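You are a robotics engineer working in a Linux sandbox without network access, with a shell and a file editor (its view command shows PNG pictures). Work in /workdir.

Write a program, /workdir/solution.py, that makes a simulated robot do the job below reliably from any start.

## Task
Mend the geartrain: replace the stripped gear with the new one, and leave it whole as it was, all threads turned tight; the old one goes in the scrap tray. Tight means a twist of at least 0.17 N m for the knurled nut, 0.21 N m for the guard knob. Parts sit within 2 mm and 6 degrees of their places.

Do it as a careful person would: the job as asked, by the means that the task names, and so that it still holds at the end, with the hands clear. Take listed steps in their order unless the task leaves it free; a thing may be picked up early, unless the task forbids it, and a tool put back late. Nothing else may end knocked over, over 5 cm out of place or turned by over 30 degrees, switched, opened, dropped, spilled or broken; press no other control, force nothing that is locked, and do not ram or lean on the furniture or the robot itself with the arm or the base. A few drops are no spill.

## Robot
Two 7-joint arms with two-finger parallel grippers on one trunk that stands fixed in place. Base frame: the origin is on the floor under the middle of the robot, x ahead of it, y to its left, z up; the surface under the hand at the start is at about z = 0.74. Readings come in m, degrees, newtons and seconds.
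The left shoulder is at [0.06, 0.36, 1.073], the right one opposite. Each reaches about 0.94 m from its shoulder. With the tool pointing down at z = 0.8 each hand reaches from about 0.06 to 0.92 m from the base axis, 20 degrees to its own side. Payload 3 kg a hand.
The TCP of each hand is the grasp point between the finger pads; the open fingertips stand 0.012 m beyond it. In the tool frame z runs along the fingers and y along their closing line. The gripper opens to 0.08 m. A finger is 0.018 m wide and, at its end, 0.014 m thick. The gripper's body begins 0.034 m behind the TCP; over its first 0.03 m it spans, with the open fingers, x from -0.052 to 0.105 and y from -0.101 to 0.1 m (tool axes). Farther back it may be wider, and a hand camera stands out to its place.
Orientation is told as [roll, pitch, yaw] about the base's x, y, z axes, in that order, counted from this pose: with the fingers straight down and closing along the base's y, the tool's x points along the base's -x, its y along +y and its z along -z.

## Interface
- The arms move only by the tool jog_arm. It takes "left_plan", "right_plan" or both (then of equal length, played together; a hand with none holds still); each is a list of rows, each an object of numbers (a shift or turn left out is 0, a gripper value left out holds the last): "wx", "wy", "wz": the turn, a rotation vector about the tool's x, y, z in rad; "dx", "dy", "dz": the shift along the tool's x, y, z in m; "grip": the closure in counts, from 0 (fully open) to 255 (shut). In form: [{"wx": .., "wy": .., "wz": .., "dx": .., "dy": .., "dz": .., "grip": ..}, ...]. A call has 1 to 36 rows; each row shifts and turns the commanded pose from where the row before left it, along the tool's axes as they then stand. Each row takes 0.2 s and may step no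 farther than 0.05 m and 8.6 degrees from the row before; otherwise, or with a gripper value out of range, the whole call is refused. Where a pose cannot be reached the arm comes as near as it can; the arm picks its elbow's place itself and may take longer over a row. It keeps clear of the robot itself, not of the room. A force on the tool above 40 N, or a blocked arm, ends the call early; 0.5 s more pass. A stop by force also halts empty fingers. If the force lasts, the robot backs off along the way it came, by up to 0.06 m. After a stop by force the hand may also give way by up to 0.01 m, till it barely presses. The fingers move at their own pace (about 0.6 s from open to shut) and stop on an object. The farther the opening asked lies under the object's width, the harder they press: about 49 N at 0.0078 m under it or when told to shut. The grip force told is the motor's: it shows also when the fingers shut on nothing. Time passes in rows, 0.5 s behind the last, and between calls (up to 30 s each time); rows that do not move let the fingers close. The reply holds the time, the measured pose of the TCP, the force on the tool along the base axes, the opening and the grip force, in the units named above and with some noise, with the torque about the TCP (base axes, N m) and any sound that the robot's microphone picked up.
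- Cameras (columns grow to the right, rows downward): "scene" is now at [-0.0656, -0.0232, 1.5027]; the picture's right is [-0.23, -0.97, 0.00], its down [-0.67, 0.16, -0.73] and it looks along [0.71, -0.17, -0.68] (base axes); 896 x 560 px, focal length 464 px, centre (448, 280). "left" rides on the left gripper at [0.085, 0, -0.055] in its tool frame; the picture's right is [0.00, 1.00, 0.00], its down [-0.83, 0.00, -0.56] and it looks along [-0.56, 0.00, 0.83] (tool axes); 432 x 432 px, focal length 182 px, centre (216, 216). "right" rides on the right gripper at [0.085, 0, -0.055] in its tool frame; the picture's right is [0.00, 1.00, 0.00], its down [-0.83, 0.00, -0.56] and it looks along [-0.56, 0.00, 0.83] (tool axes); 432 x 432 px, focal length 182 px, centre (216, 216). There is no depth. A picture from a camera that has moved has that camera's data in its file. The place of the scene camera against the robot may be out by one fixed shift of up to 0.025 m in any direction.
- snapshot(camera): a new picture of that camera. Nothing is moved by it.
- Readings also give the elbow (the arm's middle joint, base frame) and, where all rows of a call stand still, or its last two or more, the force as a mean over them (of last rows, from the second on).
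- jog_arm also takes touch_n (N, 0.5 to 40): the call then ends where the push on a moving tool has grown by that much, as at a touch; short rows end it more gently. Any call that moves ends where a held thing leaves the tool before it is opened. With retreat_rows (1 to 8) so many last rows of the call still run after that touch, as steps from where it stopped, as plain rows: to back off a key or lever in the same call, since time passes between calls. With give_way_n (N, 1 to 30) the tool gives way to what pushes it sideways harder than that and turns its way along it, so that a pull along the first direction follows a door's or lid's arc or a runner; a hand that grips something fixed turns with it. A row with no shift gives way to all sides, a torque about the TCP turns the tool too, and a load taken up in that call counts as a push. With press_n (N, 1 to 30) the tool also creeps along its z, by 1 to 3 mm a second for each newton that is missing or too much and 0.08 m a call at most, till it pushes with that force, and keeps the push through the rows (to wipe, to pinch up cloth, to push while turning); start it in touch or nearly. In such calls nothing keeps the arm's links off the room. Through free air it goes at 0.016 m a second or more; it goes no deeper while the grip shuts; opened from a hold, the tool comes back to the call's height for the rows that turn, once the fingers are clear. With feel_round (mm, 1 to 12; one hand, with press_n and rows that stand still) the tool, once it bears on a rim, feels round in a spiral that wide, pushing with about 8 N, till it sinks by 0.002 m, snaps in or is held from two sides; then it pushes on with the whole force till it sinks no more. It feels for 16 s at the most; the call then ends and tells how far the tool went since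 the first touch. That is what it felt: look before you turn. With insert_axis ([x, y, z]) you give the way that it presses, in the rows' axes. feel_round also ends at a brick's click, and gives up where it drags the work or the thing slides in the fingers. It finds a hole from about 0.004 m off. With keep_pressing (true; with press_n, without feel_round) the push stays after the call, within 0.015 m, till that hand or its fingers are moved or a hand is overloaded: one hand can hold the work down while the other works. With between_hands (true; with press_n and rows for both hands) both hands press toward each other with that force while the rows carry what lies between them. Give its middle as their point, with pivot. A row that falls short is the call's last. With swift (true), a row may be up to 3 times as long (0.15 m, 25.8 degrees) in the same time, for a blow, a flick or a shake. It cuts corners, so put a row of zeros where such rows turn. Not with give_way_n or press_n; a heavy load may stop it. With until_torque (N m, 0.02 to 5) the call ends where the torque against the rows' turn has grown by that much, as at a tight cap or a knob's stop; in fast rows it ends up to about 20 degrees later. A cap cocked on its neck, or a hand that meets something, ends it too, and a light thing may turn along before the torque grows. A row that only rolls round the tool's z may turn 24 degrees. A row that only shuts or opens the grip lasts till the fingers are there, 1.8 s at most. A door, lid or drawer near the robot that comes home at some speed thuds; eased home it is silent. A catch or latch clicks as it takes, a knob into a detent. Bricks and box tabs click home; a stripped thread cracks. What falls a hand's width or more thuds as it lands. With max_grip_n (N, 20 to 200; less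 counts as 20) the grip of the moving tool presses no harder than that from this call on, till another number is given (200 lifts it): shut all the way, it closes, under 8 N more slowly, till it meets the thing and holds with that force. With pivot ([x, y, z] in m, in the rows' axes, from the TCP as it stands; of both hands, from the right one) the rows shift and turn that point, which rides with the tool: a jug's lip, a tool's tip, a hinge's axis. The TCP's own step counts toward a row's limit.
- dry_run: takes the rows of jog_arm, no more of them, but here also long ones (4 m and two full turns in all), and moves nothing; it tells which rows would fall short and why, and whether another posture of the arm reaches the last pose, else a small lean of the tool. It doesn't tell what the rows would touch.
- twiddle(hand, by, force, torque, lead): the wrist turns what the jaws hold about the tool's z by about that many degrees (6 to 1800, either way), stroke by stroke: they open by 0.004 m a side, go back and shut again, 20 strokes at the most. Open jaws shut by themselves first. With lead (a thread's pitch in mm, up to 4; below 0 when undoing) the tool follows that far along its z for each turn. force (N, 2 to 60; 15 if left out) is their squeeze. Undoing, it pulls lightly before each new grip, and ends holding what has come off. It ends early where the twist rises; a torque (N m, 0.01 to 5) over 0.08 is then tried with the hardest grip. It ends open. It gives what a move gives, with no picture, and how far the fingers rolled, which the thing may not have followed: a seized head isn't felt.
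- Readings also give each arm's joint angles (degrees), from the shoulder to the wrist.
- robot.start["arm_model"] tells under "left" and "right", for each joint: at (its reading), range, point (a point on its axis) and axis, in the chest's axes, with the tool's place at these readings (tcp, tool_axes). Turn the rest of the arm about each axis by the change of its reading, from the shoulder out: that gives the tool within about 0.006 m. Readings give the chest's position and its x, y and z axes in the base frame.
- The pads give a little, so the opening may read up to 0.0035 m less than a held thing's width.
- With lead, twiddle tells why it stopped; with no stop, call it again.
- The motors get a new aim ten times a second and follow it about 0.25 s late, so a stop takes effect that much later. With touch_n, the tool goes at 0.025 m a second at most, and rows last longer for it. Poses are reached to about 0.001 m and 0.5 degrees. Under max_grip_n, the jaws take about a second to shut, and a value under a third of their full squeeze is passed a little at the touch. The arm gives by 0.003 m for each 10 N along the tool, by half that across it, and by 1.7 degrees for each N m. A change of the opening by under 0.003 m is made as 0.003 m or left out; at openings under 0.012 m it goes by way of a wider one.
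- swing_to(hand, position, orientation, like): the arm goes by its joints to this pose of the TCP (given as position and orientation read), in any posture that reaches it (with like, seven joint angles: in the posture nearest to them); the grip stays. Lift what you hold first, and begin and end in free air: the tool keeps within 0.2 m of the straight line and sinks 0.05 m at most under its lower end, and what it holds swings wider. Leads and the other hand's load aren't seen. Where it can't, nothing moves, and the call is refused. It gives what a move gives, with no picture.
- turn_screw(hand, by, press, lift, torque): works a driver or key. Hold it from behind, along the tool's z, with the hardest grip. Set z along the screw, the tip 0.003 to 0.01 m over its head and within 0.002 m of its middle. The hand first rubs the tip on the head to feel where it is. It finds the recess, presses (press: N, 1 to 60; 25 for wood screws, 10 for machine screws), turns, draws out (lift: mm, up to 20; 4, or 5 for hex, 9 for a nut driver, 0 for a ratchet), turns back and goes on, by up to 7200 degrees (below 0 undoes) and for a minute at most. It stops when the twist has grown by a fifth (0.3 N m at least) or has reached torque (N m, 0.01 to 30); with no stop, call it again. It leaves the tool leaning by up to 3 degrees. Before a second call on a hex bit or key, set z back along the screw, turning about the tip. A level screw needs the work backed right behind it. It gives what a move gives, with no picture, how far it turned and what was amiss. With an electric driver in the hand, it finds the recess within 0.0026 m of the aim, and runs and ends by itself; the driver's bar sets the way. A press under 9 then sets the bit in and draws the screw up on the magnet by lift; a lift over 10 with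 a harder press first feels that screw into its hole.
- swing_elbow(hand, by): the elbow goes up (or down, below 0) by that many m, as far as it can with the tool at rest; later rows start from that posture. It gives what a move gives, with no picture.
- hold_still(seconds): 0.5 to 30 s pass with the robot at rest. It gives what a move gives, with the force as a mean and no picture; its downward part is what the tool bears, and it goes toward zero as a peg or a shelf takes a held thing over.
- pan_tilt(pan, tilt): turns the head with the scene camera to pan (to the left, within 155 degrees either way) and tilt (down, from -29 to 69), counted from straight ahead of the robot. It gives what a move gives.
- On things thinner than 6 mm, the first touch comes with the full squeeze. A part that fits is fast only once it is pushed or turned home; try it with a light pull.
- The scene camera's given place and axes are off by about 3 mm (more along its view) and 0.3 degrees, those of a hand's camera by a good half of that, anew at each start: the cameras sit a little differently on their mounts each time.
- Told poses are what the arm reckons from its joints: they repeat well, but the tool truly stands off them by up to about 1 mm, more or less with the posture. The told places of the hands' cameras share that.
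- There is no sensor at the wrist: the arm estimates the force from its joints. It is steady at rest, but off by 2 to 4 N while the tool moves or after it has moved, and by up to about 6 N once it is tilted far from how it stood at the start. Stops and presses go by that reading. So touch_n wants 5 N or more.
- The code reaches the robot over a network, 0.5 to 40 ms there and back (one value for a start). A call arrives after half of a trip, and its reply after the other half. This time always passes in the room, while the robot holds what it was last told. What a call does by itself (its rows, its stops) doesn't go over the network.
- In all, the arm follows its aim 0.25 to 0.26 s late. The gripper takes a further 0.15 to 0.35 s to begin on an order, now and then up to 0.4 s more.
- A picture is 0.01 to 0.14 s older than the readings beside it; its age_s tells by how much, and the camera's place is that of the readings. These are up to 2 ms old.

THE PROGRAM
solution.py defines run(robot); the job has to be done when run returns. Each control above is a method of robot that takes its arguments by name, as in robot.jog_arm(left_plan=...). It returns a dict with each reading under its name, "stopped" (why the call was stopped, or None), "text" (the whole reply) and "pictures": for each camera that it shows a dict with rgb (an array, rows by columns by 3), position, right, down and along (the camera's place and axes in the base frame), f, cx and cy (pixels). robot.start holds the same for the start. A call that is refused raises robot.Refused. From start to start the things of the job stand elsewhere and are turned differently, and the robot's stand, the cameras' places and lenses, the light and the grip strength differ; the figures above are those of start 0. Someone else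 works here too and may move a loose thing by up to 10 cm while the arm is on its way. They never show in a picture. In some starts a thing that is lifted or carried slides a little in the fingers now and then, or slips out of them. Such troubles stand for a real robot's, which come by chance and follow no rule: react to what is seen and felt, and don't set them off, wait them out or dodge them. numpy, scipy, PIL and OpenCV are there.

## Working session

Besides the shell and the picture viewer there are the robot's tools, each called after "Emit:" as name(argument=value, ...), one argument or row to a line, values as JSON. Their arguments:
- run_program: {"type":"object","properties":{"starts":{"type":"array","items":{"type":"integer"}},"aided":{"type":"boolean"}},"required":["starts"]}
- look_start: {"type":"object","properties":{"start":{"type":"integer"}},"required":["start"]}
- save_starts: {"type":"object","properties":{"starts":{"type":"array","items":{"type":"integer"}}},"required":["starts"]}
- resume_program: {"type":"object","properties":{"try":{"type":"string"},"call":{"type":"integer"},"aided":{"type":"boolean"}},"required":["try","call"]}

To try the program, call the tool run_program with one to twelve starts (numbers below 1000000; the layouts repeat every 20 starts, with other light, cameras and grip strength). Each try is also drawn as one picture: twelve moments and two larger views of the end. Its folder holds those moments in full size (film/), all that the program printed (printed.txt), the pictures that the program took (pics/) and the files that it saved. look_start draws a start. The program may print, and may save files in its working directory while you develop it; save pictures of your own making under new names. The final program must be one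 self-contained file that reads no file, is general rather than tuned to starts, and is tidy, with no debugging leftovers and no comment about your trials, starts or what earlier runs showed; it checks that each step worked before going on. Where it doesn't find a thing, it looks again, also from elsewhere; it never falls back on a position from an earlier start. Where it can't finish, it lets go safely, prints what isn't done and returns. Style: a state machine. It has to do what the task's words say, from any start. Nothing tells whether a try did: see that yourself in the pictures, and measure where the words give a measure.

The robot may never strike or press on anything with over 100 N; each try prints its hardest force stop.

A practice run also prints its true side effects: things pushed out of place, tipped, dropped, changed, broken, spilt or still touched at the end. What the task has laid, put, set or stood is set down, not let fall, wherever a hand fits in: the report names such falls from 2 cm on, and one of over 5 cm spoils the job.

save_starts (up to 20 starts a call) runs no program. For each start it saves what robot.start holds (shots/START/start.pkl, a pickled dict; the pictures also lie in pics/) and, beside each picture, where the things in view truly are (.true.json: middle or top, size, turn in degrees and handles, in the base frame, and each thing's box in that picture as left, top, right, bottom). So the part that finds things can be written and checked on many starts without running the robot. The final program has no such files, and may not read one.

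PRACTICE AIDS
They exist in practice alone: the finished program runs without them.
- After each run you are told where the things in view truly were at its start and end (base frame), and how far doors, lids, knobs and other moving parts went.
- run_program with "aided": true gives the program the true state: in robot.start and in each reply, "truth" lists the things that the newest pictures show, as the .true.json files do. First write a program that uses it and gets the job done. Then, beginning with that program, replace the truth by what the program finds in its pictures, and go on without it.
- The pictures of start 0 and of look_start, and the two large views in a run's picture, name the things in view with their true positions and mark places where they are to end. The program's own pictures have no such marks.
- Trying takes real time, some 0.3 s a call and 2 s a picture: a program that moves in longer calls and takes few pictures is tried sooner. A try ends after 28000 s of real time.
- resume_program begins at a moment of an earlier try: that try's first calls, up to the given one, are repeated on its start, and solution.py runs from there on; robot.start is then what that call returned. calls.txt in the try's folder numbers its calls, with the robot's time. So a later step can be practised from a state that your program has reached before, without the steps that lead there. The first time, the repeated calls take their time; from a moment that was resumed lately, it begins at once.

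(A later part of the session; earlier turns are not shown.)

```bash
cd /workdir && cat part3.py
```

```text
# ----------------------------------------------------------------------------------------- state machine

class State(Enum):
    SURVEY = auto()
    MAP = auto()
    MEASURE = auto()
    NEXT = auto()
    IDENTIFY = auto()
    FETCH = auto()
    SEARCH = auto()
    UNSCREW = auto()
    PICK = auto()
    PARK = auto()
    SCRAP = auto()
    FIT = auto()
    TIGHTEN = auto()
    RECOVER = auto()
    INSPECT = auto()
    DONE = auto()


ERRANDS = [('right knob', State.PARK), ('left knob', State.PARK), ('guard', State.PARK), ('nut', State.PARK),
           ('collar', State.PARK), ('stripped gear', State.SCRAP), ('new gear', State.FIT), ('collar', State.FIT),
           ('nut', State.FIT), ('guard', State.FIT), ('right knob', State.FIT), ('left knob', State.FIT)]
MOST_TROUBLES = 8
TIGHT_TORQUE = 0.33


class Job:
    """Each state is a method that does one step, checks it, and names the next state."""

    def __init__(self, robot):
        self.robot = robot
        self.arm = Arm(robot)
        self.mount, self.white = np.zeros(6), np.ones(3)
        self.bench = None
        self.errands = list(ERRANDS)
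        self.part = None
        self.troubles = 0
        self.blocked_spots = []
        self.guard_spot = None
        self.mesh_angle = 0.0
        self.in_hand = None
        self.offset, self.turn = np.zeros(3), 0.0
        self.turned = 0.0

    def run(self):
        state = State.SURVEY
        try:
            while state is not State.DONE:
                try:
                    state = getattr(self, state.name.lower())()
                except (Trouble, self.robot.Refused) as trouble:
                    state = self.after(trouble, state)
        except GiveUp as reason:
            self.stand_down()
            left = ', '.join(f'{goal.name.lower()} the {name}' for name, goal in self.errands)
            print(f'Stopped, because {reason}. Not done: {left or "the last check"}.')
        else:
            print('The geartrain is mended and the stripped gear is in the scrap tray.')

    def after(self, trouble, state):
        """The state to go on with after a trouble."""
        subject = f'the {self.part.name}' if self.part else 'the geartrain'
        print(f'{state.name.capitalize()} {subject}: {trouble}.')
        self.troubles += 1
        if self.troubles > MOST_TROUBLES:
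            raise GiveUp(f'the trouble with {subject} does not end')
        if isinstance(trouble, Dropped):
            self.part.held, self.part.xy, self.part.foot = False, self.arm.position[:2], 0.0
        return State.RECOVER if self.part else state

    # -- looking and moving

    def named(self, name):
        return next((part for part in self.bench.parts if part.name == name), None)

    def look(self, rows=ROWS_ABOVE_FINGERS):
        return View(self.arm.picture(), self.mount, self.white, rows)

    def top(self, part, foot=None):
        return self.bench.table + (part.foot if foot is None else foot) + part.kind.height

    def grip_height(self, part, foot=None):
        return self.bench.table + (part.foot if foot is None else foot) + part.kind.hold

    def travel(self, xy, yaw, z=0.0):
        """Go over the things on the table to xy, no higher than need be, and end at z or the lowest safe height."""
        arm, bench = self.arm, self.bench
        load = self.part if self.part and self.part.held else None
        yaw = np.clip(yaw, *wrist_range(xy))
        corners = np.array(bench.by_lane(arm.aim[:2], xy) if load else [arm.aim[:2], xy])
        lengths = np.r_[0, np.linalg.norm(np.diff(corners, axis=0), axis=1).cumsum()]
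        count = int(max(lengths[-1] / 0.015, abs(yaw - arm.yaw) / 7.5)) + 2
        places = np.column_stack([np.interp(np.linspace(0, lengths[-1], count), lengths, axis) for axis in corners.T])
        yaws = np.linspace(arm.yaw, yaw, count)
        obstacles = bench.obstacles()
        safe = np.array([bench.safe_height(obstacles, place, turn, load) for place, turn in zip(places, yaws)])
        heights = np.maximum(ndimage.maximum_filter1d(safe, 3), 0 if load else np.linspace(arm.aim[2], z, count))
        steps = abs(np.subtract.outer(np.arange(count), np.arange(count)))
        heights = (heights - 0.012 * steps).max(axis=1)
        heights[0] = max(heights[0], arm.aim[2])
        waypoints = [(np.r_[place, height], turn) for place, height, turn in zip(places, heights, yaws)]
        arm.follow(waypoints + [(np.r_[xy, max(z, safe[-1])], yaw)])

    def look_over(self, xy, height, turn=0.0):
        self.travel(xy, self.bench.facing + turn, self.bench.table + height)
        return self.look()

    def ring_near(self, view, kind, xy, z, reach=0.008):
        rings = find_rings(view, kind, xy, z, reach)
        return fit_ring(view, kind, rings[0][1], z) if rings and rings[0][0] > 0.3 else None

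    def spot_part(self, view, part, reach):
        """The best sighting (score, xy, foot) of a loose part within reach of where it was, or None."""
        bench = self.bench
        others = [np.r_[other.xy, self.top(other)] for other in bench.parts if other is not part and other.kind is not GUARD]
        others += [np.r_[xy, bench.table + SEAT[NUT] + NUT.height] for xy, _ in bench.shafts]
        levels = {0.0, TRAY_FLOOR, PLATE_TOP, self.named('guard').foot + GUARD.height} if reach > 0.05 else {part.foot}
        sightings = []
        for foot in levels:
            z = self.top(part, foot)
            for score, xy in find_rings(view, part.kind, part.xy, z, reach):
                known = any(distance(view.on_level(view.pixel(other), z), xy) < 0.008 for other in others)
                supported = reach <= 0.05 or bench.ground(xy, part) == foot
                if score > 0.3 and supported and not known and part.fits(view, xy, z):
                    sightings.append((score, fit_ring(view, part.kind, xy, z), foot))
        return max(sightings, key=lambda sighting: sighting[0], default=None)

    def sight(self, part):
        """Look at the loose part under the hand and note exactly where it is; tell whether it shows."""
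        view = self.look()
        if part.kind is GUARD:
            found = fit_guard(view, part.xy, part.angle, self.top(part))
            if found:
                part.xy, part.angle = found[:2]
            return bool(found)
        found = self.spot_part(view, part, 0.02)
        if found:
            part.xy = found[1]
            if part.kind is GEAR:
                part.angle = find_teeth(view, part.xy, self.bench.table + part.foot + TEETH_TOP, TEETH)[0]
        return bool(found)

    def viewpoints(self, near):
        """Places and hand turns to look from: first round `near`, then all along the table."""
        bench = self.bench
        left, front = bench.local(near)
        close = [(bench.at(left + aside, max(front, -0.02)), turn) for aside, turn in ((0, 0), (-0.09, 50), (0.09, -40))]
        far = [(bench.at(aside, ahead), 0) for ahead in (0.1, -0.02) for aside in (-0.38, -0.19, 0, 0.17)]
        return close + sorted(far, key=lambda viewpoint: distance(viewpoint[0], near))

    def find_tray(self, near):
        for xy, turn in self.viewpoints(near):
            if self.note_tray(self.look_over(xy - 0.03 * unit(bearing(xy - SHOULDER)), 0.2, turn), near):
                return
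        raise GiveUp('the scrap tray is nowhere to be seen')

    def note_tray(self, view, near):
        tray = find_box(view, redness, 0.65, TRAY_HALF, near, self.bench.table + TRAY_TOP, 0.009)
        self.bench.tray = tray or self.bench.tray
        return bool(tray)

    # -- holding a part

    def seen_in_hand(self):
        """How the held part shows in the hand, as lengths that change when it slides; None if it does not show."""
        arm, part = self.arm, self.part
        view = self.look(ROWS_ABOVE_FINGERS if part.kind is GUARD else ROWS_ABOVE_PALM)
        expected = arm.position + arm.axes @ (0, 0, part.kind.hold - part.kind.height)
        if part.kind is GUARD:
            found = fit_guard(view, expected[:2], arm.yaw, expected[2])
            return found and np.array([(found[0] - expected[:2]) @ unit(arm.yaw), found[2]])
        xy = self.ring_near(view, part.kind, expected[:2], expected[2], 0.014)
        return None if xy is None else np.array([(xy - expected[:2]) @ unit(arm.yaw), 0.0])

    def take_hold(self):
        """Note that the part is in the hand, and how it sits there."""
        arm, part = self.arm, self.part
        arm.load_width = arm.opening
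        part.held, part.mounted = True, False
        self.offset = np.r_[(part.xy - arm.position[:2]) @ unit(arm.yaw), 0, 0]
        self.turn = part.angle - arm.yaw

    def check_hold(self):
        now = self.seen_in_hand()
        if self.in_hand is not None and (self.troubles < 3 if now is None else abs(now - self.in_hand).max() > 0.002):
            raise Trouble('it slid in the fingers')

    def let_go(self, xy, foot, wider=0.012):
        arm, part = self.arm, self.part
        arm.open(part.kind.width + wider)
        arm.adopt()
        part.held, part.xy, part.foot, part.angle = False, xy, foot, arm.yaw + self.turn
        arm.move(arm.aim[:2], arm.aim[2] + 0.03, step=0.01)

    def centre_on(self, part):
        """Bring the open fingers back round a part on its thread."""
        if distance(self.arm.aim, np.r_[part.home, self.grip_height(part)]) > 0.0007:
            self.arm.shift(part.home, self.grip_height(part))

    def finish_errand(self):
        self.errands.pop(0)
        self.part, self.troubles = None, 0
        return State.NEXT

    # -- states

    def survey(self):
        """Find the geartrain: roughly with the head, then by its two knobs with the hand."""
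        arm = self.arm
        arm.rest_left_hand()
        for pan in (None, 0, -30, 25):
            if pan is not None:
                self.robot.pan_tilt(pan=pan, tilt=45)
            scene = View(self.robot.snapshot(camera='scene')['pictures']['scene'])
            scene.white = balanced(scene, (0.65, -0.1), 0.2, TABLE_GUESS)
            for guess in geartrain_guesses(scene, TABLE_GUESS):
                for back, aside in ((0.09, 0.0), (0.04, -0.06)):
                    arm.move(guess - (back, -aside), TABLE_GUESS + 0.26, 0, step=0.04)
                    view = self.look()
                    z = TABLE_GUESS + SEAT[KNOB] + KNOB.height
                    rings = find_rings(view, KNOB, guess, z, 0.16)
                    pairs = [(a[0] + b[0], a[1], b[1]) for k, a in enumerate(rings) for b in rings[:k]
                             if abs(distance(a[1], b[1]) - 2 * POST_OFFSET) < 0.01 and min(a[0], b[0]) > 0.35]
                    if pairs:
                        self.bench = Bench(max(pairs, key=lambda pair: pair[0])[1:])
                        self.white = balanced(view, self.bench.at(0, 0.1), 0.2, TABLE_GUESS)
                        return State.MAP
        raise GiveUp('the geartrain is nowhere to be seen')

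    def map(self):
        """Find the tray, the new gear and the free parts of the table."""
        bench = self.bench
        bench.parts = [Part(name, KNOB, post, post, SEAT[KNOB], mounted=True)
                       for name, post in zip(('right knob', 'left knob'), bench.posts)]
        bench.parts.append(Part('guard', GUARD, bench.centre, bench.centre, SEAT[GUARD], bench.angle, mounted=True))
        gear = Part('new gear', GEAR, None, bench.centre, 0.0)
        sightings = []
        for left, front in ((0, 0.09), (0.17, 0.07), (-0.2, 0.07), (-0.36, 0.03), (-0.17, -0.02), (0.15, -0.02)):
            gear.xy = bench.at(left, front)
            view = self.look_over(gear.xy, 0.25)
            bench.add_view(view)
            self.note_tray(view, gear.xy)
            sightings += filter(None, [self.spot_part(view, gear, 0.22)])
            if left < 0 and sightings:
                break
        if not sightings:
            raise GiveUp('the new gear is nowhere to be seen')
        _, gear.xy, gear.foot = max(sightings, key=lambda sighting: sighting[0])
        bench.parts.append(gear)
        if not bench.tray:
            self.find_tray(bench.at(0.25, 0))
        bench.finish_map()
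        return State.MEASURE

    def measure(self):
        """Feel the height of the table; fix the posts and the camera's mount from views of the knobs."""
        arm, bench = self.arm, self.bench
        right, left, guard = bench.parts[:3]
        spot, yaw = bench.free_spot(right, bench.at(0.08, 0.1))
        self.travel(spot, yaw)
        arm.shut()
        touches = []
        while len(touches) < 2 or abs(touches[-1] - touches[-2]) > 0.001:
            if len(touches) == 5:
                raise Trouble('the table could not be felt')
            arm.feel_down(min(touches, default=TABLE_GUESS + FINGER_TIP) - 0.001, touch_n=6)
            touches.append(arm.position[2])
            arm.move(spot, arm.aim[2] + 0.005)
        bench.table = np.mean(touches[-2:]) - FINGER_TIP
        arm.move(spot, bench.table + 0.06)
        arm.open(0.06)

        z, sightings = self.top(right), []
        for number, knob in ((1, left), (0, right)):
            low, high = wrist_range(knob.xy)
            close = self.grip_height(knob) + 0.03
            poses = [(knob.xy + 0.02 * unit(bench.facing), bench.facing, close + 0.07)]
            poses += [(knob.xy, yaw, close) for yaw in (high, (low + high) / 2, low)]
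            for xy, yaw, height in poses:
                self.travel(xy, yaw, height)
                view = self.look()
                found = self.ring_near(view, KNOB, knob.xy, z, 0.012)
                if found is not None:
                    sightings.append((view.picture, number, view.pixel(np.r_[found, z])))
        if len(sightings) < 6:
            raise Trouble('the knobs did not show well')
        self.mount, posts = calibrate(sightings, bench.posts, z)
        bench.set_posts(posts)
        for part, home in zip((right, left, guard), (*bench.posts, bench.centre)):
            part.home = part.xy = home
        guard.angle = bench.angle
        self.guard_spot = bench.free_spot(guard, bench.at(0, PARKING_ROW))[0]
        return State.NEXT

    def next(self):
        if not self.errands:
            return State.INSPECT
        self.part = self.named(self.errands[0][0])
        return State.FETCH if self.part else State.IDENTIFY

    def identify(self):
        """With the guard off, find the shafts, and which of them bears the rusty, stripped gear."""
        bench = self.bench
        z = bench.table + SEAT[NUT] + NUT.height
        view = self.look_over(bench.centre + 0.01 * self.troubles * unit(bench.facing), 0.14)
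        nuts = [fit_ring(view, NUT, xy, z) for score, xy in find_rings(view, NUT, bench.centre, z, 0.08)
                if score > 0.35 and abs((xy - bench.centre) @ unit(bench.facing)) < 0.005]
        rust = [redness(view.colour(xy, (0.017, 0.019), bench.table + SEAT[GEAR] + TEETH_TOP)) for xy in nuts]
        if len(nuts) != 3 or max(rust) < 0.12:
            raise Trouble('the stripped gear did not show')
        rough = nuts.pop(int(np.argmax(rust)))
        sightings = []
        low, high = wrist_range(rough)
        for yaw in (low + 180, low + 90, low):
            self.travel(rough, yaw, z + 0.032)
            sightings.append(self.ring_near(self.look(), NUT, rough, z, 0.004))
        shaft = np.mean([xy for xy in sightings if xy is not None] or [rough], axis=0)
        bench.shafts = [(xy, 2 * round((distance(xy, rough) / PITCH_RADIUS_PER_TOOTH - TEETH) / 2)) for xy in nuts]
        bench.parts += [Part(name, kind, shaft, shaft, SEAT[kind], mounted=True, rusty=kind is GEAR)
                        for name, kind in (('nut', NUT), ('collar', COLLAR), ('stripped gear', GEAR))]
        self.named('new gear').home = shaft
        return State.NEXT

    def fetch(self):
        part = self.part
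        if part.kind is GEAR and not part.rusty:
            self.read_mesh()
        return State.UNSCREW if part.mounted and part.kind in (NUT, KNOB) else State.PICK

    def read_mesh(self):
        """Work out from the teeth of the two neighbours how the new gear has to be turned."""
        bench, home = self.bench, self.part.home
        view = self.look_over(home + 0.03 * unit(bench.facing), 0.12)
        wave = 0
        for xy, count in bench.shafts:
            tooth, plain = find_teeth(view, xy, bench.table + SEAT[GEAR] + TEETH_TOP, count)
            toward = bearing(xy - home)
            wave += plain * np.exp(1j * np.radians(180 - (tooth - toward - 180) * count + toward * TEETH))
        self.mesh_angle = np.degrees(np.angle(wave)) / TEETH

    def search(self):
        """Look for a part that is not where it was."""
        bench, part = self.bench, self.part
        self.arm.open(0.06)
        for xy, turn in self.viewpoints(part.xy):
            view = self.look_over(xy, 0.24 if part.kind is GUARD else 0.17, turn)
            if part.kind is GUARD:
                found = find_box(view, yellowness, 0.2, GUARD_HALF, xy, bench.table + GUARD.height, 0.006)
                if found:
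                    part.xy, part.angle, part.foot = found[0], bench.angle + wrap(found[1] - bench.angle, 180), 0.0
                    return State.PICK
            else:
                part.xy = xy
                found = self.spot_part(view, part, 0.2)
                if found:
                    _, part.xy, part.foot = found
                    return State.PICK
        raise GiveUp(f'the {part.name} is nowhere to be seen')

    def unscrew(self):
        arm, part = self.arm, self.part
        low, high = wrist_range(part.home)
        opening, thread_end = part.kind.width + 0.011, SEAT[part.kind] + THREAD_LENGTH
        self.travel(part.home, low, self.grip_height(part) + 0.03)
        arm.open(opening)
        arm.move(part.home, self.grip_height(part), step=0.005, touch_n=15)
        for _ in range(16):
            arm.play([grip_row(0)] + twist_rows(low - high))
            if abs(arm.opening - part.kind.width) > 0.003:
                raise Trouble('it is not between the fingers')
            part.foot = min(thread_end, part.foot + (high - low) / 360 * THREAD_PITCH)
            if part.foot > thread_end - THREAD_PITCH and arm.comes_along(0.0036):
                arm.adopt()
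                self.take_hold()
                return self.lift_off(0.008)
            arm.open(opening)
            arm.roll_to(low)
            self.centre_on(part)
        raise Trouble('it does not come off its thread')

    def pick(self):
        """Take a part that is not screwed on; a loose one is watched until the fingers are just above it."""
        arm, bench, part = self.arm, self.bench, self.part
        kind, z = part.kind, self.grip_height(part)
        opening = kind.width + (0.012 if part.mounted else 0.022)
        yaw = part.angle if kind is GUARD else bench.best_yaw(part, part.xy, z, opening)[0]
        arm.open(opening)
        self.travel(part.xy, yaw, z + 0.05)
        if not part.mounted:
            for _ in range(5):
                before = part.xy
                if not self.sight(part):
                    raise Trouble('it is not where it was')
                if distance(before, part.xy) > 0.004:
                    yaw = part.angle if kind is GUARD else bench.best_yaw(part, part.xy, z, opening)[0]
                    self.travel(part.xy, yaw, z + 0.05)
                elif arm.aim[2] > z + 0.035 or distance(before, part.xy) > 0.0015:
                    arm.move(part.xy, z + 0.028, part.angle if kind is GUARD else yaw, step=0.005, touch_n=12)
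                else:
                    break
            else:
                raise Trouble('it does not keep still')
        arm.move(part.xy, z, step=0.005, touch_n=12)
        arm.shut()
        if abs(arm.opening - kind.width) > 0.0018:
            raise Trouble('the fingers did not close on it')
        rise = {GEAR: 0.028, COLLAR: 0.022, GUARD: 0.019}[kind] if part.mounted else 0.006
        self.take_hold()
        return self.lift_off(rise)

    def lift_off(self, rise):
        """Draw the gripped part straight up, and go on to what the errand wants done with it."""
        arm = self.arm
        self.in_hand = self.seen_in_hand()
        if arm.shift(arm.aim[:2], arm.aim[2] + rise):
            raise Trouble('it is caught')
        return self.errands[0][1]

    def park(self):
        """Set the held part down on a free place."""
        arm, bench, part = self.arm, self.bench, self.part
        taken = list(self.blocked_spots)
        if part.kind is not GUARD and self.named('guard').mounted:
            taken.append(slab(self.guard_spot, bench.angle, GUARD_HALF, 0))
        near = self.guard_spot if part.kind is GUARD else bench.at(bench.local(arm.aim[:2])[0], PARKING_ROW)
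        spot, yaw = bench.free_spot(part, near, taken)
        self.travel(spot, yaw)
        z = self.grip_height(part, 0.0)
        gap = arm.feel_down(z)
        if gap > 0.003:
            gap = arm.feel_down(z)
        if gap > (0.012 if self.troubles else 0.004):
            self.blocked_spots.append(disc(spot, 0.015, 0))
            raise Trouble('something lies where it was to be set down')
        self.let_go(spot, 0.0, wider=0.022)
        if not self.sight(part):
            raise Trouble('it is not where it was set down')
        return self.finish_errand() if self.errands[0][1] is State.PARK else State.FETCH

    def scrap(self):
        """Set the stripped gear down in the tray."""
        arm, bench, part = self.arm, self.bench, self.part
        for _ in range(3):
            centre, angle = bench.tray
            choices = []
            for nudge in ((0, 0), (-1, 0), (1, 0), (0, -0.6), (0, 0.6)):
                xy = placed(0.012 * np.array(nudge), centre, angle) - GEAR.hold * lean_at(centre) * unit(bearing(centre - SHOULDER))
                z = self.grip_height(part, TRAY_FLOOR) + GEAR.radius * np.sin(lean_at(xy))
                yaw, room = bench.best_yaw(part, xy, z, GEAR.width + 0.01)
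                choices.append((min(room, 0.006) - 0.001 * any(nudge), xy, z, yaw))
            _, xy, z, yaw = max(choices, key=lambda choice: choice[0])
            self.travel(xy, yaw, bench.table + 0.12)
            if not self.note_tray(self.look(), centre):
                self.find_tray(centre)
                self.travel(xy, yaw)
            if distance(bench.tray[0], centre) < 0.008:
                break
        else:
            raise Trouble('the tray does not keep still')
        if arm.feel_down(z) > 0.004 and arm.feel_down(z) > 0.008:
            raise Trouble('it did not reach the floor of the tray')
        self.let_go(bench.tray[0], TRAY_FLOOR, wider=0.01)
        if not self.is_scrapped():
            raise Trouble('it does not show in the tray')
        return self.finish_errand()

    def is_scrapped(self):
        bench, gear = self.bench, self.named('stripped gear')
        for height, turn in ((0.13, 20), (0.17, -20), (0.15, 60)):
            view = self.look_over(bench.tray[0], height, turn)
            self.note_tray(view, bench.tray[0])
            found = self.ring_near(view, GEAR, bench.tray[0], self.top(gear, TRAY_FLOOR), 0.04)
            if found is not None and inside(found, *bench.tray, np.subtract(TRAY_HALF, 0.02)):
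                gear.xy = found
                return True
        return False

    def fit(self):
        """Lower the held part onto its shaft or posts."""
        arm, bench, part = self.arm, self.bench, self.part
        kind = part.kind
        threaded = kind in (NUT, KNOB)
        z = self.grip_height(part, SEAT[kind] + THREAD_LENGTH * threaded)
        if threaded:
            yaw = wrist_range(part.home)[1]
        elif kind is GUARD:
            yaw = bench.angle
        else:
            yaws = self.mesh_angle - self.turn + np.arange(-20, 21) * 360 / TEETH if kind is GEAR else None
            yaw = bench.best_yaw(part, part.home, z, kind.width + 0.012, yaws)[0]
        xy = part.home - self.offset[0] * unit(yaw)
        tip = POST_TOP if kind in (GUARD, KNOB) else SHAFT_TOP
        self.travel(xy, yaw)
        arm.move(xy, self.grip_height(part, tip + 0.007))
        self.check_hold()
        for _ in range(4):
            gap = arm.feel_down(z)
            if gap > 0.0013 and kind is GEAR and gap < TEETH_TOP + 0.003:
                arm.play(self.rocking_rows(), press_n=5)
            elif gap > 0.0013:
                arm.play([row()] * 2, press_n=9, feel_round=4)
            if arm.position[2] - z < 0.003:
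                break
        else:
            raise Trouble('it does not go down to its seat')
        if threaded:
            return self.start_thread()
        self.let_go(part.home, SEAT[kind])
        part.mounted = True
        return self.finish_errand()

    @staticmethod
    def rocking_rows():
        rock = row(turn=(0, 0, np.radians(2)))
        back = row(turn=(0, 0, np.radians(-2)))
        return [rock] * 4 + [back] * 8 + [rock] * 4

    def start_thread(self):
        """Turn the part under light pressure until a pull shows that the thread holds it."""
        arm, part = self.arm, self.part
        low, high = wrist_range(part.home)
        for _ in range(3):
            arm.play([{**step, 'dz': 0.0} for step in twist_rows(arm.yaw - low)], press_n=6)
            if not arm.comes_along(0.004):
                arm.open(part.kind.width + 0.011)
                arm.adopt()
                part.held, part.mounted, part.xy, part.foot = False, True, part.home, SEAT[part.kind] + THREAD_LENGTH
                self.turned = high - low
                return State.TIGHTEN
            arm.move(part.home - self.offset[0] * unit(high), arm.aim[2] + 0.004, high)
            arm.feel_down(self.grip_height(part, SEAT[part.kind] + THREAD_LENGTH))
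            arm.play([row()] * 2, press_n=9, feel_round=4)
        raise Trouble('its thread does not take')

    def tighten(self):
        """Run the part down its thread stroke by stroke, until it stands a firm twist."""
        arm, part = self.arm, self.part
        kind = part.kind
        low, high = wrist_range(part.home)
        whole = 360 * THREAD_LENGTH / THREAD_PITCH
        while True:
            if self.turned > whole + 900:
                raise Trouble('it does not get tight')
            arm.open(kind.width + 0.011)
            arm.roll_to(high)
            part.foot = SEAT[kind] + THREAD_LENGTH * max(0.0, 1 - self.turned / whole)
            self.centre_on(part)
            rows = twist_rows(high - low - 30)
            if self.turned < whole - 700:
                arm.play([grip_row(0)] + twist_rows(high - low))
                self.turned += high - arm.yaw
                continue
            arm.shut()
            stopped = arm.play(rows, until_torque=TIGHT_TORQUE)
            self.turned += max(high - arm.yaw, 45)
            if stopped and self.stands_twist():
                break
        self.let_go(part.home, SEAT[kind])
        if not self.sits_home(part):
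            raise Trouble('it is tight, but not down on its seat')
        return self.finish_errand()

    def stands_twist(self):
        """Whether two slow twists in a row, each from a fresh grip, reach the torque at once."""
        arm, part = self.arm, self.part
        for _ in range(2):
            arm.open(part.kind.width + 0.011)
            arm.adopt()
            arm.shut()
            if not arm.play([row(turn=(0, 0, np.radians(2.5)))] * 8, until_torque=TIGHT_TORQUE):
                return False
        return True

    def sits_home(self, part):
        found = self.ring_near(self.look(), part.kind, part.home, self.top(part, SEAT[part.kind]))
        return found is not None and distance(found, part.home) < 0.002

    def recover(self):
        """Get the hand free after a trouble, and take the errand up from where the part now is."""
        arm, part = self.arm, self.part
        arm.adopt()
        if not part.held:
            arm.open(min(FULL_OPENING, max(arm.opening, part.kind.width) + 0.011))
        arm.shift(arm.aim[:2], arm.aim[2] + 0.025)
        if part.held:
            return State.PARK
        return State.FETCH if part.mounted else State.SEARCH

    def inspect(self):
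        """Look over the finished work, and take the hand away."""
        bench = self.bench
        view = self.look_over(bench.centre, 0.19)
        for knob in bench.parts[:2]:
            if self.ring_near(view, KNOB, knob.home, self.top(knob), 0.003) is None:
                raise Trouble(f'the {knob.name} does not show in its place')
        self.arm.move(bench.at(0, 0.12), bench.table + 0.27)
        return State.DONE

    def stand_down(self):
        """Set down what the hand holds, and lift the hand clear."""
        arm = self.arm
        try:
            arm.adopt()
            if self.part and self.part.held:
                arm.feel_down(self.grip_height(self.part, 0.0))
            arm.open(min(FULL_OPENING, arm.opening + 0.012))
            arm.shift(arm.aim[:2], max(arm.aim[2], TABLE_GUESS + 0.2), step=0.015)
        except (Trouble, self.robot.Refused) as trouble:
            print(f'While standing down: {trouble}.')


def run(robot):
    Job(robot).run()
```

```bash
cd /workdir && cat pose.py && cat u8.py && cat drops.py && cat dev.py && cat collect.py && cat pk.py
```

```text
from core import *
BODY={KNOB:((0.009,0,0.006),(0.0142,0.006,0.018)),NUT:((0.0113,0,0.013),),COLLAR:((0.012,0,0.008),),GEAR:((0.026,0,0.010),(0.0128,0.010,0.022))}
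P=dict(floor=0.002,bias=0.1,n=20)
def sphere(count):
    z=1-(2*np.arange(count)+1)/count
    return np.c_[np.sqrt(1-z**2)[:,None]*unit(137.508*np.arange(count)).T,z]
def edge_field(view,blur):
    rgb=np.asarray(view.picture['rgb'],np.float32)
    log=cv2.GaussianBlur(np.log(cv2.resize(rgb,None,fx=2,fy=2,interpolation=cv2.INTER_CUBIC).clip(0)+15),(0,0),blur[0])
    gy,gx=np.gradient(log,0.5,axis=(0,1))
    field=((gx+1j*gy)**2).sum(-1)/((gx**2+gy**2).sum(-1)+P['floor'])
    field[2*view.rows:]=0
    return np.pad(ndimage.gaussian_filter(field,blur[1]).astype(np.complex64),0)
def outline(kind,centre,axes,camera):
    """Ends of short pieces of the edges that a round part would show, and which are in sight"""
    body=BODY[kind];n=P['n']
    pieces=[]
    def circle(r,z,n):
        p=np.c_[r*unit(np.arange(n+1)*360/n).T,np.full(n+1,z)];return np.stack([p[:-1],p[1:]],1)
    for r,lo,hi in body:
        if r>.02:
            for z in (lo,hi):
                p=circle(r,z,P.get('nt',30))[:,:1];pieces.append(p*np.array([[1-P.get('tl',.07),1-P.get('tl',.07),1],[1+P.get('tl',.07),1+P.get('tl',.07),1]]))
            continue
        pieces+=[circle(r,lo,n),circle(r,hi,n)]
        for side in (r,-r):
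            p=np.c_[np.zeros(4),np.full(4,side),np.linspace(lo,hi,4)];pieces.append(np.stack([p[:-1],p[1:]],1))
    pieces+=[circle(kind.bore,z,n//2) for z in (0,kind.height)]
    pieces=np.vstack(pieces)
    sight=(camera-centre)/distance(camera,centre)
    across=np.cross(axes,sight+1e-6);across/=np.linalg.norm(across,axis=1,keepdims=True)
    frames=np.stack([np.cross(across,axes),across,axes],1)
    rays=pieces.mean(1)[None,:,None]+(frames@sight)[:,None,None]*np.arange(.001,.04,.0025)[:,None]
    radius,z=np.hypot(rays[...,0],rays[...,1]),rays[...,2]
    hidden=np.any([(radius<r-.0003+.003*(r>.02))&(z>lo+.0001)&(z<hi-.0001) for r,lo,hi in body],axis=(0,3))
    return centre+np.einsum('pek,akj->apej',pieces-(0,0,kind.height/2),frames),~hidden
def agreement(views,fields,kind,centre,axes,shifts):
    total=0;norm=0
    for view,field in zip(views,fields):
        ends,shown=outline(kind,centre,axes,view.position)
        order=np.argsort(~shown,axis=1,kind='stable')[:,:shown.sum(1).max()]
        ends=np.take_along_axis(ends,order[...,None,None],1);shown=np.take_along_axis(shown,order,1)
        px=2*view.pixel(ends)+.5
        run=(px[:,:,1]-px[:,:,0])@(1,1j)+1e-9
        length=abs(run)*distance(view.position,centre)/view.focal/2*shown*100
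        weights=(-(run.conj()/abs(run))**2*length).astype(np.complex64)
        W=field.shape[1]
        at=(np.round(px.mean(2))@(1,W)).astype(np.int32)
        moved=(np.round(2*(view.pixel(centre+shifts)-view.pixel(centre)))@(1,W)).astype(np.int32)
        vals=field.take(at[:,:,None]+moved,mode='clip')
        total=total+(weights[:,None]@vals)[:,0].real
        norm=norm+length.sum(1)[:,None]
    return total/norm**P.get('pow',.5)/norm.mean()**(1-P.get('pow',.5))
def cube(half,step):
    t=np.arange(-half,half+1e-9,step);return np.stack(np.meshgrid(t,t,t),-1).reshape(-1,3)
def find_pose(views,kind,tiles,known=()):
    coarse=[edge_field(v,(P.get('b',1.0),P.get('c',2.0))) for v in views];fine=[edge_field(v,(P.get('b2',1.0),P.get('c2',.8))) for v in views]
    axes=sphere(100)
    if len(BODY[kind])==1: axes=axes[:50]
    shifts=cube(.009,.003);cands=[]
    busy=np.min([ndimage.map_coordinates(ndimage.maximum_filter(abs(f),25),2*v.pixel(tiles).T[::-1],order=0,cval=P.get('out',0)) for v,f in zip(views,coarse)],axis=0)
    tiles=tiles[busy>P.get('busy',.4)]
    for c in tiles:
            s=agreement(views,coarse,kind,c,axes,shifts)
            s[:,np.linalg.norm((c+shifts)[:,None]-known,axis=-1).min(1)<.012]=-1
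            for _ in range(2):
                a,b=np.unravel_index(s.argmax(),s.shape);cands.append((s[a,b],c+shifts[b],axes[a]));s[axes@axes[a]>.5]=-1
    cands.sort(key=lambda c:-c[0]);out=[]
    for s0,c,a in cands[:P.get('top',10)]:
        for step,spread,fields in ((.0012,.25,coarse),(.0008,.15,fine),(.0004,.06,fine)):
            axes=a+spread*np.vstack([np.zeros(3),sphere(24)]);axes/=np.linalg.norm(axes,axis=1,keepdims=True)
            shifts=cube(2*step,step);s=agreement(views,fields,kind,c,axes,shifts)
            i,j=np.unravel_index(s.argmax(),s.shape);c,a,sc=c+shifts[j],axes[i],s[i,j]
        out.append((sc,c,a,len(tiles)))
    return sorted(out,key=lambda o:-o[0])
from drops import *
import pose,time
from pose import *
from multiprocessing import Pool
cv2.setNumThreads(1)
K={'right knob':KNOB,'left knob':KNOB,'nut':NUT,'collar':COLLAR,'stripped gear':GEAR,'new gear':GEAR}
ONLY='';HIGH=0
exec(' '.join(sys.argv[1:]))
def go(e):
    ds=[one(f) for f in e['high' if HIGH else 'close']];views=[View(d['pic'],d['mount'],d['white'],262) for d in ds]
    c=np.array(e['t']['centre']);kind=K[e['name']];t0=time.time();table=ds[0]['table']
    known=[t['centre'] for d in ds for t in d['truth'] if 'centre' in t and distance(t['centre'],c)>.003 and 'guard'!=t['name'][5:]]
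    zs=table+np.arange(.012,.1 if c[2]>.765 else .04,.021)
    tiles=np.array([np.r_[xy,z] for xy in grid(np.array(ds[0]['part']['xy']),.021,.021).reshape(-1,2) for z in zs])
    if HIGH:
        ctr=np.array([t['centre'] for t in ds[0]['truth'] if t['name']=='large gear'][0])[:2]+(0,.046)
        tiles=np.array([np.r_[xy,z] for xy in grid(ds[0]['p'][:2],.147,.021).reshape(-1,2) if -.23<xy[0]-ctr[0]<.08 for z in table+np.arange(.012,.1 if inside(xy,ctr,90,np.add(PLATE_HALF,.03)) else .04,.021)])
        if abs(c[:2]-ds[0]['p'][:2]).max()>.15: return None
    r=find_pose(views,kind,tiles,np.unique(known,axis=0))
    if not r: return e['s'],e['name'],0,0,999,0,0,0,0
    sc,p,a,s0=r[0];tilt=np.degrees(np.arccos(a[2]));tt=e['t']['tilt']
    if len(BODY[kind])==1: tilt=min(tilt,180-tilt);tt=min(tt,180-tt)
    other=[x[0] for x in r if distance(x[1],p)>.006 or abs(x[2]@a if len(BODY[kind])>1 else abs(x[2]@a)-0)<.7 or (len(BODY[kind])>1 and x[2]@a<0)]
    return e['s'],e['name'],tt,round(tilt),round(distance(p,c)*1e3,1),round(sc,2),round(max(other,default=0),2),s0,round(time.time()-t0)
D=[e for e in drops() if e['name']!='guard' and ONLY in e['name']]
with Pool(2) as p: R=[r for r in p.map(go,D,1) if r]
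bad=[r for r in R if r[4]>3 or abs(r[2]-r[3])>12];good=[r for r in R if r not in bad]
print(len(good),'/',len(R),'err',np.mean([r[4] for r in good]).round(2),'tilt',np.mean([abs(r[2]-r[3]) for r in good]).round(1),'time',np.mean([r[-1] for r in R]).round(1))
for n in ('knob','nut','collar','gear'): print(n,sorted((float(r[5]),float(r[6])) for r in good if n in r[1])[:7])
for r in bad: print(*r)
from pk import *
import re
def drops():
    out=[]
    for s in (0,1,2,3,4,6,8,12,14,15,16,18):
        log=open(f'runs/013_start{s}/log.txt').read()
        for m in re.finditer(r'DROP (.*?) (\{.*\})',log):
            name,t=m.group(1),eval(m.group(2));tag=name.replace(' ','')
            if t['centre'][2]<.7: continue
            c=sorted(glob.glob(f'runs/013_start{s}/*close_{tag}.pkl'));h=sorted(glob.glob(f'runs/013_start{s}/*high_{tag}.pkl'))
            if len(c)==4: out.append(dict(s=s,name=name,t=t,close=c,high=h))
    return out
def crop(d,c,half=.03,n=150):
    from core import View
    v=View(d['pic'],d['mount'],d['white']);px=v.pixel(np.array(c));r=half*182/np.linalg.norm(v.position-c)
    M=np.array([[2*r/n,0,px[0]-r],[0,2*r/n,px[1]-r]])
    im=cv2.warpAffine(d['pic']['rgb'],M,(n,n),flags=cv2.INTER_CUBIC|cv2.WARP_INVERSE_MAP)
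    return (255*(im/255.)**.75).astype(np.uint8)
if __name__=='__main__':
    D=drops();print(len(D))
    ims=[];lab=[]
    pick=[(0,'right knob'),(2,'left knob'),(14,'right knob'),(16,'left knob'),(2,'nut'),(1,'nut'),(8,'collar'),(3,'collar'),(12,'stripped gear'),(15,'new gear'),(16,'new gear'),(1,'collar')]
    for e in D:
        if (e['s'],e['name']) in pick:
            for f in e['close']: ims.append(crop(one(f),np.array(e['t']['centre']),.045 if 'gear' in e['name'] else .03));lab.append(f"{e['s']} {e['name']} {e['t']['tilt']}")
    mont(ims,'a.png',8,1,lab)


# ======================= DEV HOOKS =======================
import pickle, sys, traceback
_LOG = open('log.txt', 'w')
def log(*a): print(*a, file=_LOG, flush=True)
def _who(n=4):
    f = sys._getframe(2); out = []
    while f and len(out) < n:
        if f.f_code.co_name not in ('play', 'picture', 'look', 'run', '<lambda>', 'follow', '_w', '<module>', '_run_code', '<listcomp>'): out.append(f.f_code.co_name)
        f = f.f_back
    return '<'.join(out[:n])
class _Robot:
    def __init__(s, r): s.r = r; s.start = r.start; s.Refused = r.Refused; s.k = 0; s.job = None; s.n = 0
    def __getattr__(s, name):
        def call(**k):
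            l = getattr(s.r, name)(**k); s.n += 1
            if name == 'hold_still': return l
            if name == 'snapshot':
                s.last_truth = l.get('truth'); s.k += 1; j = s.job; l = {**j.arm.reading, **l}; tag = getattr(j, 'tag', None) or _who(3).replace('<', '-')
                pic = dict(l['pictures'][k['camera']])
                if k['camera'] == 'right':
                    c = j.arm.camera @ j.arm.axes.T; pic.update(position=j.arm.position + c[0], right=c[1], down=c[2], along=c[3])
                pic['rgb'] = cv2.imencode('.png', np.asarray(pic['rgb']))[1].tobytes()
                pickle.dump(dict(pic=pic, truth=l.get('truth'), p=np.array(l['right_position']), R=read_axes(l['right_orientation']), w=l['right_gripper_width'], mount=j.mount, white=j.white,
                                 part=j.part and dict(name=j.part.name, xy=j.part.xy, foot=j.part.foot, angle=j.part.angle, held=j.part.held), table=j.bench and j.bench.table), open('%03d_%s.pkl' % (s.k, tag), 'wb'))
                log(s.n, 'PIC', s.k, tag, 't', l['time'])
                if l.get('truth') and j.part:
                    key = {KNOB: 'guard knob', NUT: 'knurled nut', COLLAR: 'thrust collar', GUARD: 'gear guard', GEAR: j.part.name}[j.part.kind]
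                    t = [x for x in l['truth'] if x['name'] == key]
                    if t:
                        t = min(t, key=lambda x: distance(x['centre'], l['right_position'])); log('     TRUE', key, t['centre'], t['yaw'], t['tilt'])
                return l
            ex = [x for x in l['text'].split('\n') if not x.startswith(('left', 'right', 'time', 'chest', 'head', 'stop'))]
            st = (l['stopped'] or '').replace('the force on the tool ', '').replace(' (right hand)', '')[:75]
            log(s.n, _who(3), 't', l['time'], 'p', l['right_position'], 'o', l['right_orientation'], 'F', l['right_wrist_force'], 'Tz', l['right_ft_torque'][2], 'w', l['right_gripper_width'], 'g', l['right_grip_force'],
                {a: b for a, b in k.items() if 'plan' not in a} or '', st, ex or '')
            return l
        return call
def _trace(cls, name):
    f = getattr(cls, name)
    def _w(*a, **k):
        r = f(*a, **k); log('   >', name, np.round(r, 4).tolist() if isinstance(r, np.ndarray) else str(r)[:150]); return r
    setattr(cls, name, _w)
for _n in ('seen_in_hand', 'spot_part', 'ring_near', 'after', 'sits_home', 'stands_twist', 'note_tray'): _trace(Job, _n)
for _n in ('best_yaw', 'free_spot'): _trace(Bench, _n) if _n == 'free_spot' else None
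def _state(name):
    f = getattr(Job, name)
    def _w(self):
        log('== STATE', name, self.part and self.part.name)
        r = f(self)
        if name == 'measure': log('   table', self.bench.table, 'mount', self.mount.round(4), 'posts', np.round(self.bench.posts, 4).tolist(), 'tray', self.bench.tray)
        if name == 'identify': log('   shaft', self.named('nut').home.round(4), self.bench.shafts)
        if name == 'map': np.savez_compressed('map.npz', bare=self.bench.bare, seen=self.bench.seen, clutter=self.bench.clutter, centre=self.bench.centre)
        return r
    setattr(Job, name, _w)
for _s in State:
    if _s is not State.DONE: _state(_s.name.lower())
def run(robot):
    r = _Robot(robot); j = Job(r); r.job = j
    try: j.run()
    except Exception: print(traceback.format_exc()[-500:]); log(traceback.format_exc())

# ======================= DROP DATA =======================
def _collect(j):
    rng = np.random.default_rng(int(abs(j.robot.start['right_position'][0]) * 1e6 + j.robot.start['pictures']['right']['rgb'].sum()))
    def upto(states):
        while j.state not in states: j.state = getattr(j, j.state.name.lower())()
    def drop(name):
        arm, bench, part = j.arm, j.bench, j.part
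        reach = {KNOB: (0.008, 0.055), NUT: (0.005, 0.05), COLLAR: (0.005, 0.05), GEAR: (0.008, 0.065), GUARD: (0.006, 0.07)}[part.kind]
        v = rng.uniform(*reach); xy = part.home + v * unit(bench.angle + 90)
        j.travel(xy, arm.yaw if part.kind is not GUARD else bench.angle)
        arm.load_width = None; arm.play([grip_row(part.kind.width + 0.02), row(), row()]); part.held = False
        arm.shift(arm.aim[:2], max(arm.aim[2] + 0.02, bench.table + 0.15), step=0.015); arm.open(0.08)
        part.xy, part.foot = bench.at(0.3, 0.3), 0.0
        j.tag = 'high_' + name.replace(' ', '')
        low, high = wrist_range(xy)
        for yaw in (high, (low + high) / 2, low):
            j.travel(xy, yaw, bench.table + 0.2); j.look()
        key = {KNOB: 'guard knob', NUT: 'knurled nut', COLLAR: 'thrust collar', GUARD: 'gear guard', GEAR: name}[part.kind]
        t = [x for x in j.robot.last_truth if x['name'] == key and not any(distance(x['centre'], o) < 0.004 for o in j.seen_before)
             and not (part.kind in (NUT, COLLAR) and any(distance(x['centre'][:2], s[0]) < 0.003 for s in bench.shafts))
             and not (name == 'right knob' and distance(x['centre'][:2], bench.posts[1]) < 0.003)]
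        if not t: print(name, 'v %.3f' % v, 'not in view'); j.tag = None; return
        t = t[0]; j.seen_before.append(t['centre']); c = np.array(t['centre'])
        print(name, 'v %.0f' % (v * 1e3), '->', (bench.local(c[:2]) * 1e3).round().astype(int).tolist(), 'z %.0f' % ((c[2] - 0.74) * 1e3), 'tilt', t['tilt'])
        log('DROP', name, t)
        place = c[:2] + rng.uniform(-0.01, 0.01, 2); j.tag = 'close_' + name.replace(' ', ''); part.xy = place; part.foot = max(0, c[2] - 0.74 + 0.015 - part.kind.height)
        low, high = wrist_range(place)
        on_train = inside(place, bench.centre, bench.angle, np.add(PLATE_HALF, 0.02))
        for yaw in np.linspace(low, high, 4):
            j.travel(place - 0.02 * unit(yaw), yaw, bench.table + (0.15 if part.kind is GUARD else 0.125 if on_train else 0.075)); j.look()
        part.xy = c[:2]; j.tag = None
    j.state, j.seen_before = State.SURVEY, []
    for name in ('right knob', 'left knob', 'guard', 'nut', 'collar', 'stripped gear', 'new gear', 'guard'):
        try:
            j.errands = [(name, State.PARK)] * 2; j.part = None
            if j.state is not State.SURVEY: j.state = State.NEXT
            upto((State.PARK,))
            if name == 'guard' and not j.named('nut'): j.park()
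            else: drop(name)
        except Trouble as e:
            print(name, 'trouble', e); j.tag = None; j.arm.adopt(); j.arm.load_width = None
            if j.part: j.part.held = False
            j.arm.open(0.06); j.arm.shift(j.arm.aim[:2], 0.9); j.state = State.NEXT
def run(robot):
    r = _Robot(robot); j = Job(r); r.job = j
    try: _collect(j)
    except Exception: print(traceback.format_exc()[-400:]); log(traceback.format_exc())
import pickle,glob,numpy as np,cv2,sys
def one(f):
    d=pickle.load(open(f,'rb'))
    if isinstance(d['pic']['rgb'],bytes): d['pic']['rgb']=cv2.imdecode(np.frombuffer(d['pic']['rgb'],np.uint8),1)
    return d
def load(s,pat,run='012'):
    return [(f,one(f)) for f in sorted(glob.glob(f'runs/{run}_start{s}/{pat}.pkl'))]
KEY={'right knob':'guard knob','left knob':'guard knob','nut':'knurled nut','collar':'thrust collar','guard':'gear guard'}
def true(d,near=None):
    n=d['part']['name'];t=[x for x in d['truth'] or [] if x['name']==KEY.get(n,n)]
    near=d['p'] if near is None else near
    return min(t,key=lambda x:np.linalg.norm(np.subtract(x['centre'],near))) if t else None
def mont(ims,out,cols,scale=1,labels=None):
    ims=[cv2.resize(np.ascontiguousarray(i).astype(np.uint8),None,fx=scale,fy=scale,interpolation=cv2.INTER_CUBIC if scale>1 else cv2.INTER_AREA) for i in ims]
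    ims=[np.dstack([i]*3) if i.ndim==2 else i for i in ims]
    h=max(i.shape[0] for i in ims);w=max(i.shape[1] for i in ims);rows=-(-len(ims)//cols)
    M=np.zeros((rows*h,cols*w,3),np.uint8)
    for k,i in enumerate(ims):
        if labels: cv2.putText(i,str(labels[k]),(3,12),0,0.42,(255,0,255),1)
        M[k//cols*h:k//cols*h+i.shape[0],k%cols*w:k%cols*w+i.shape[1]]=i
    cv2.imwrite('view/'+out,M[...,::-1])
```

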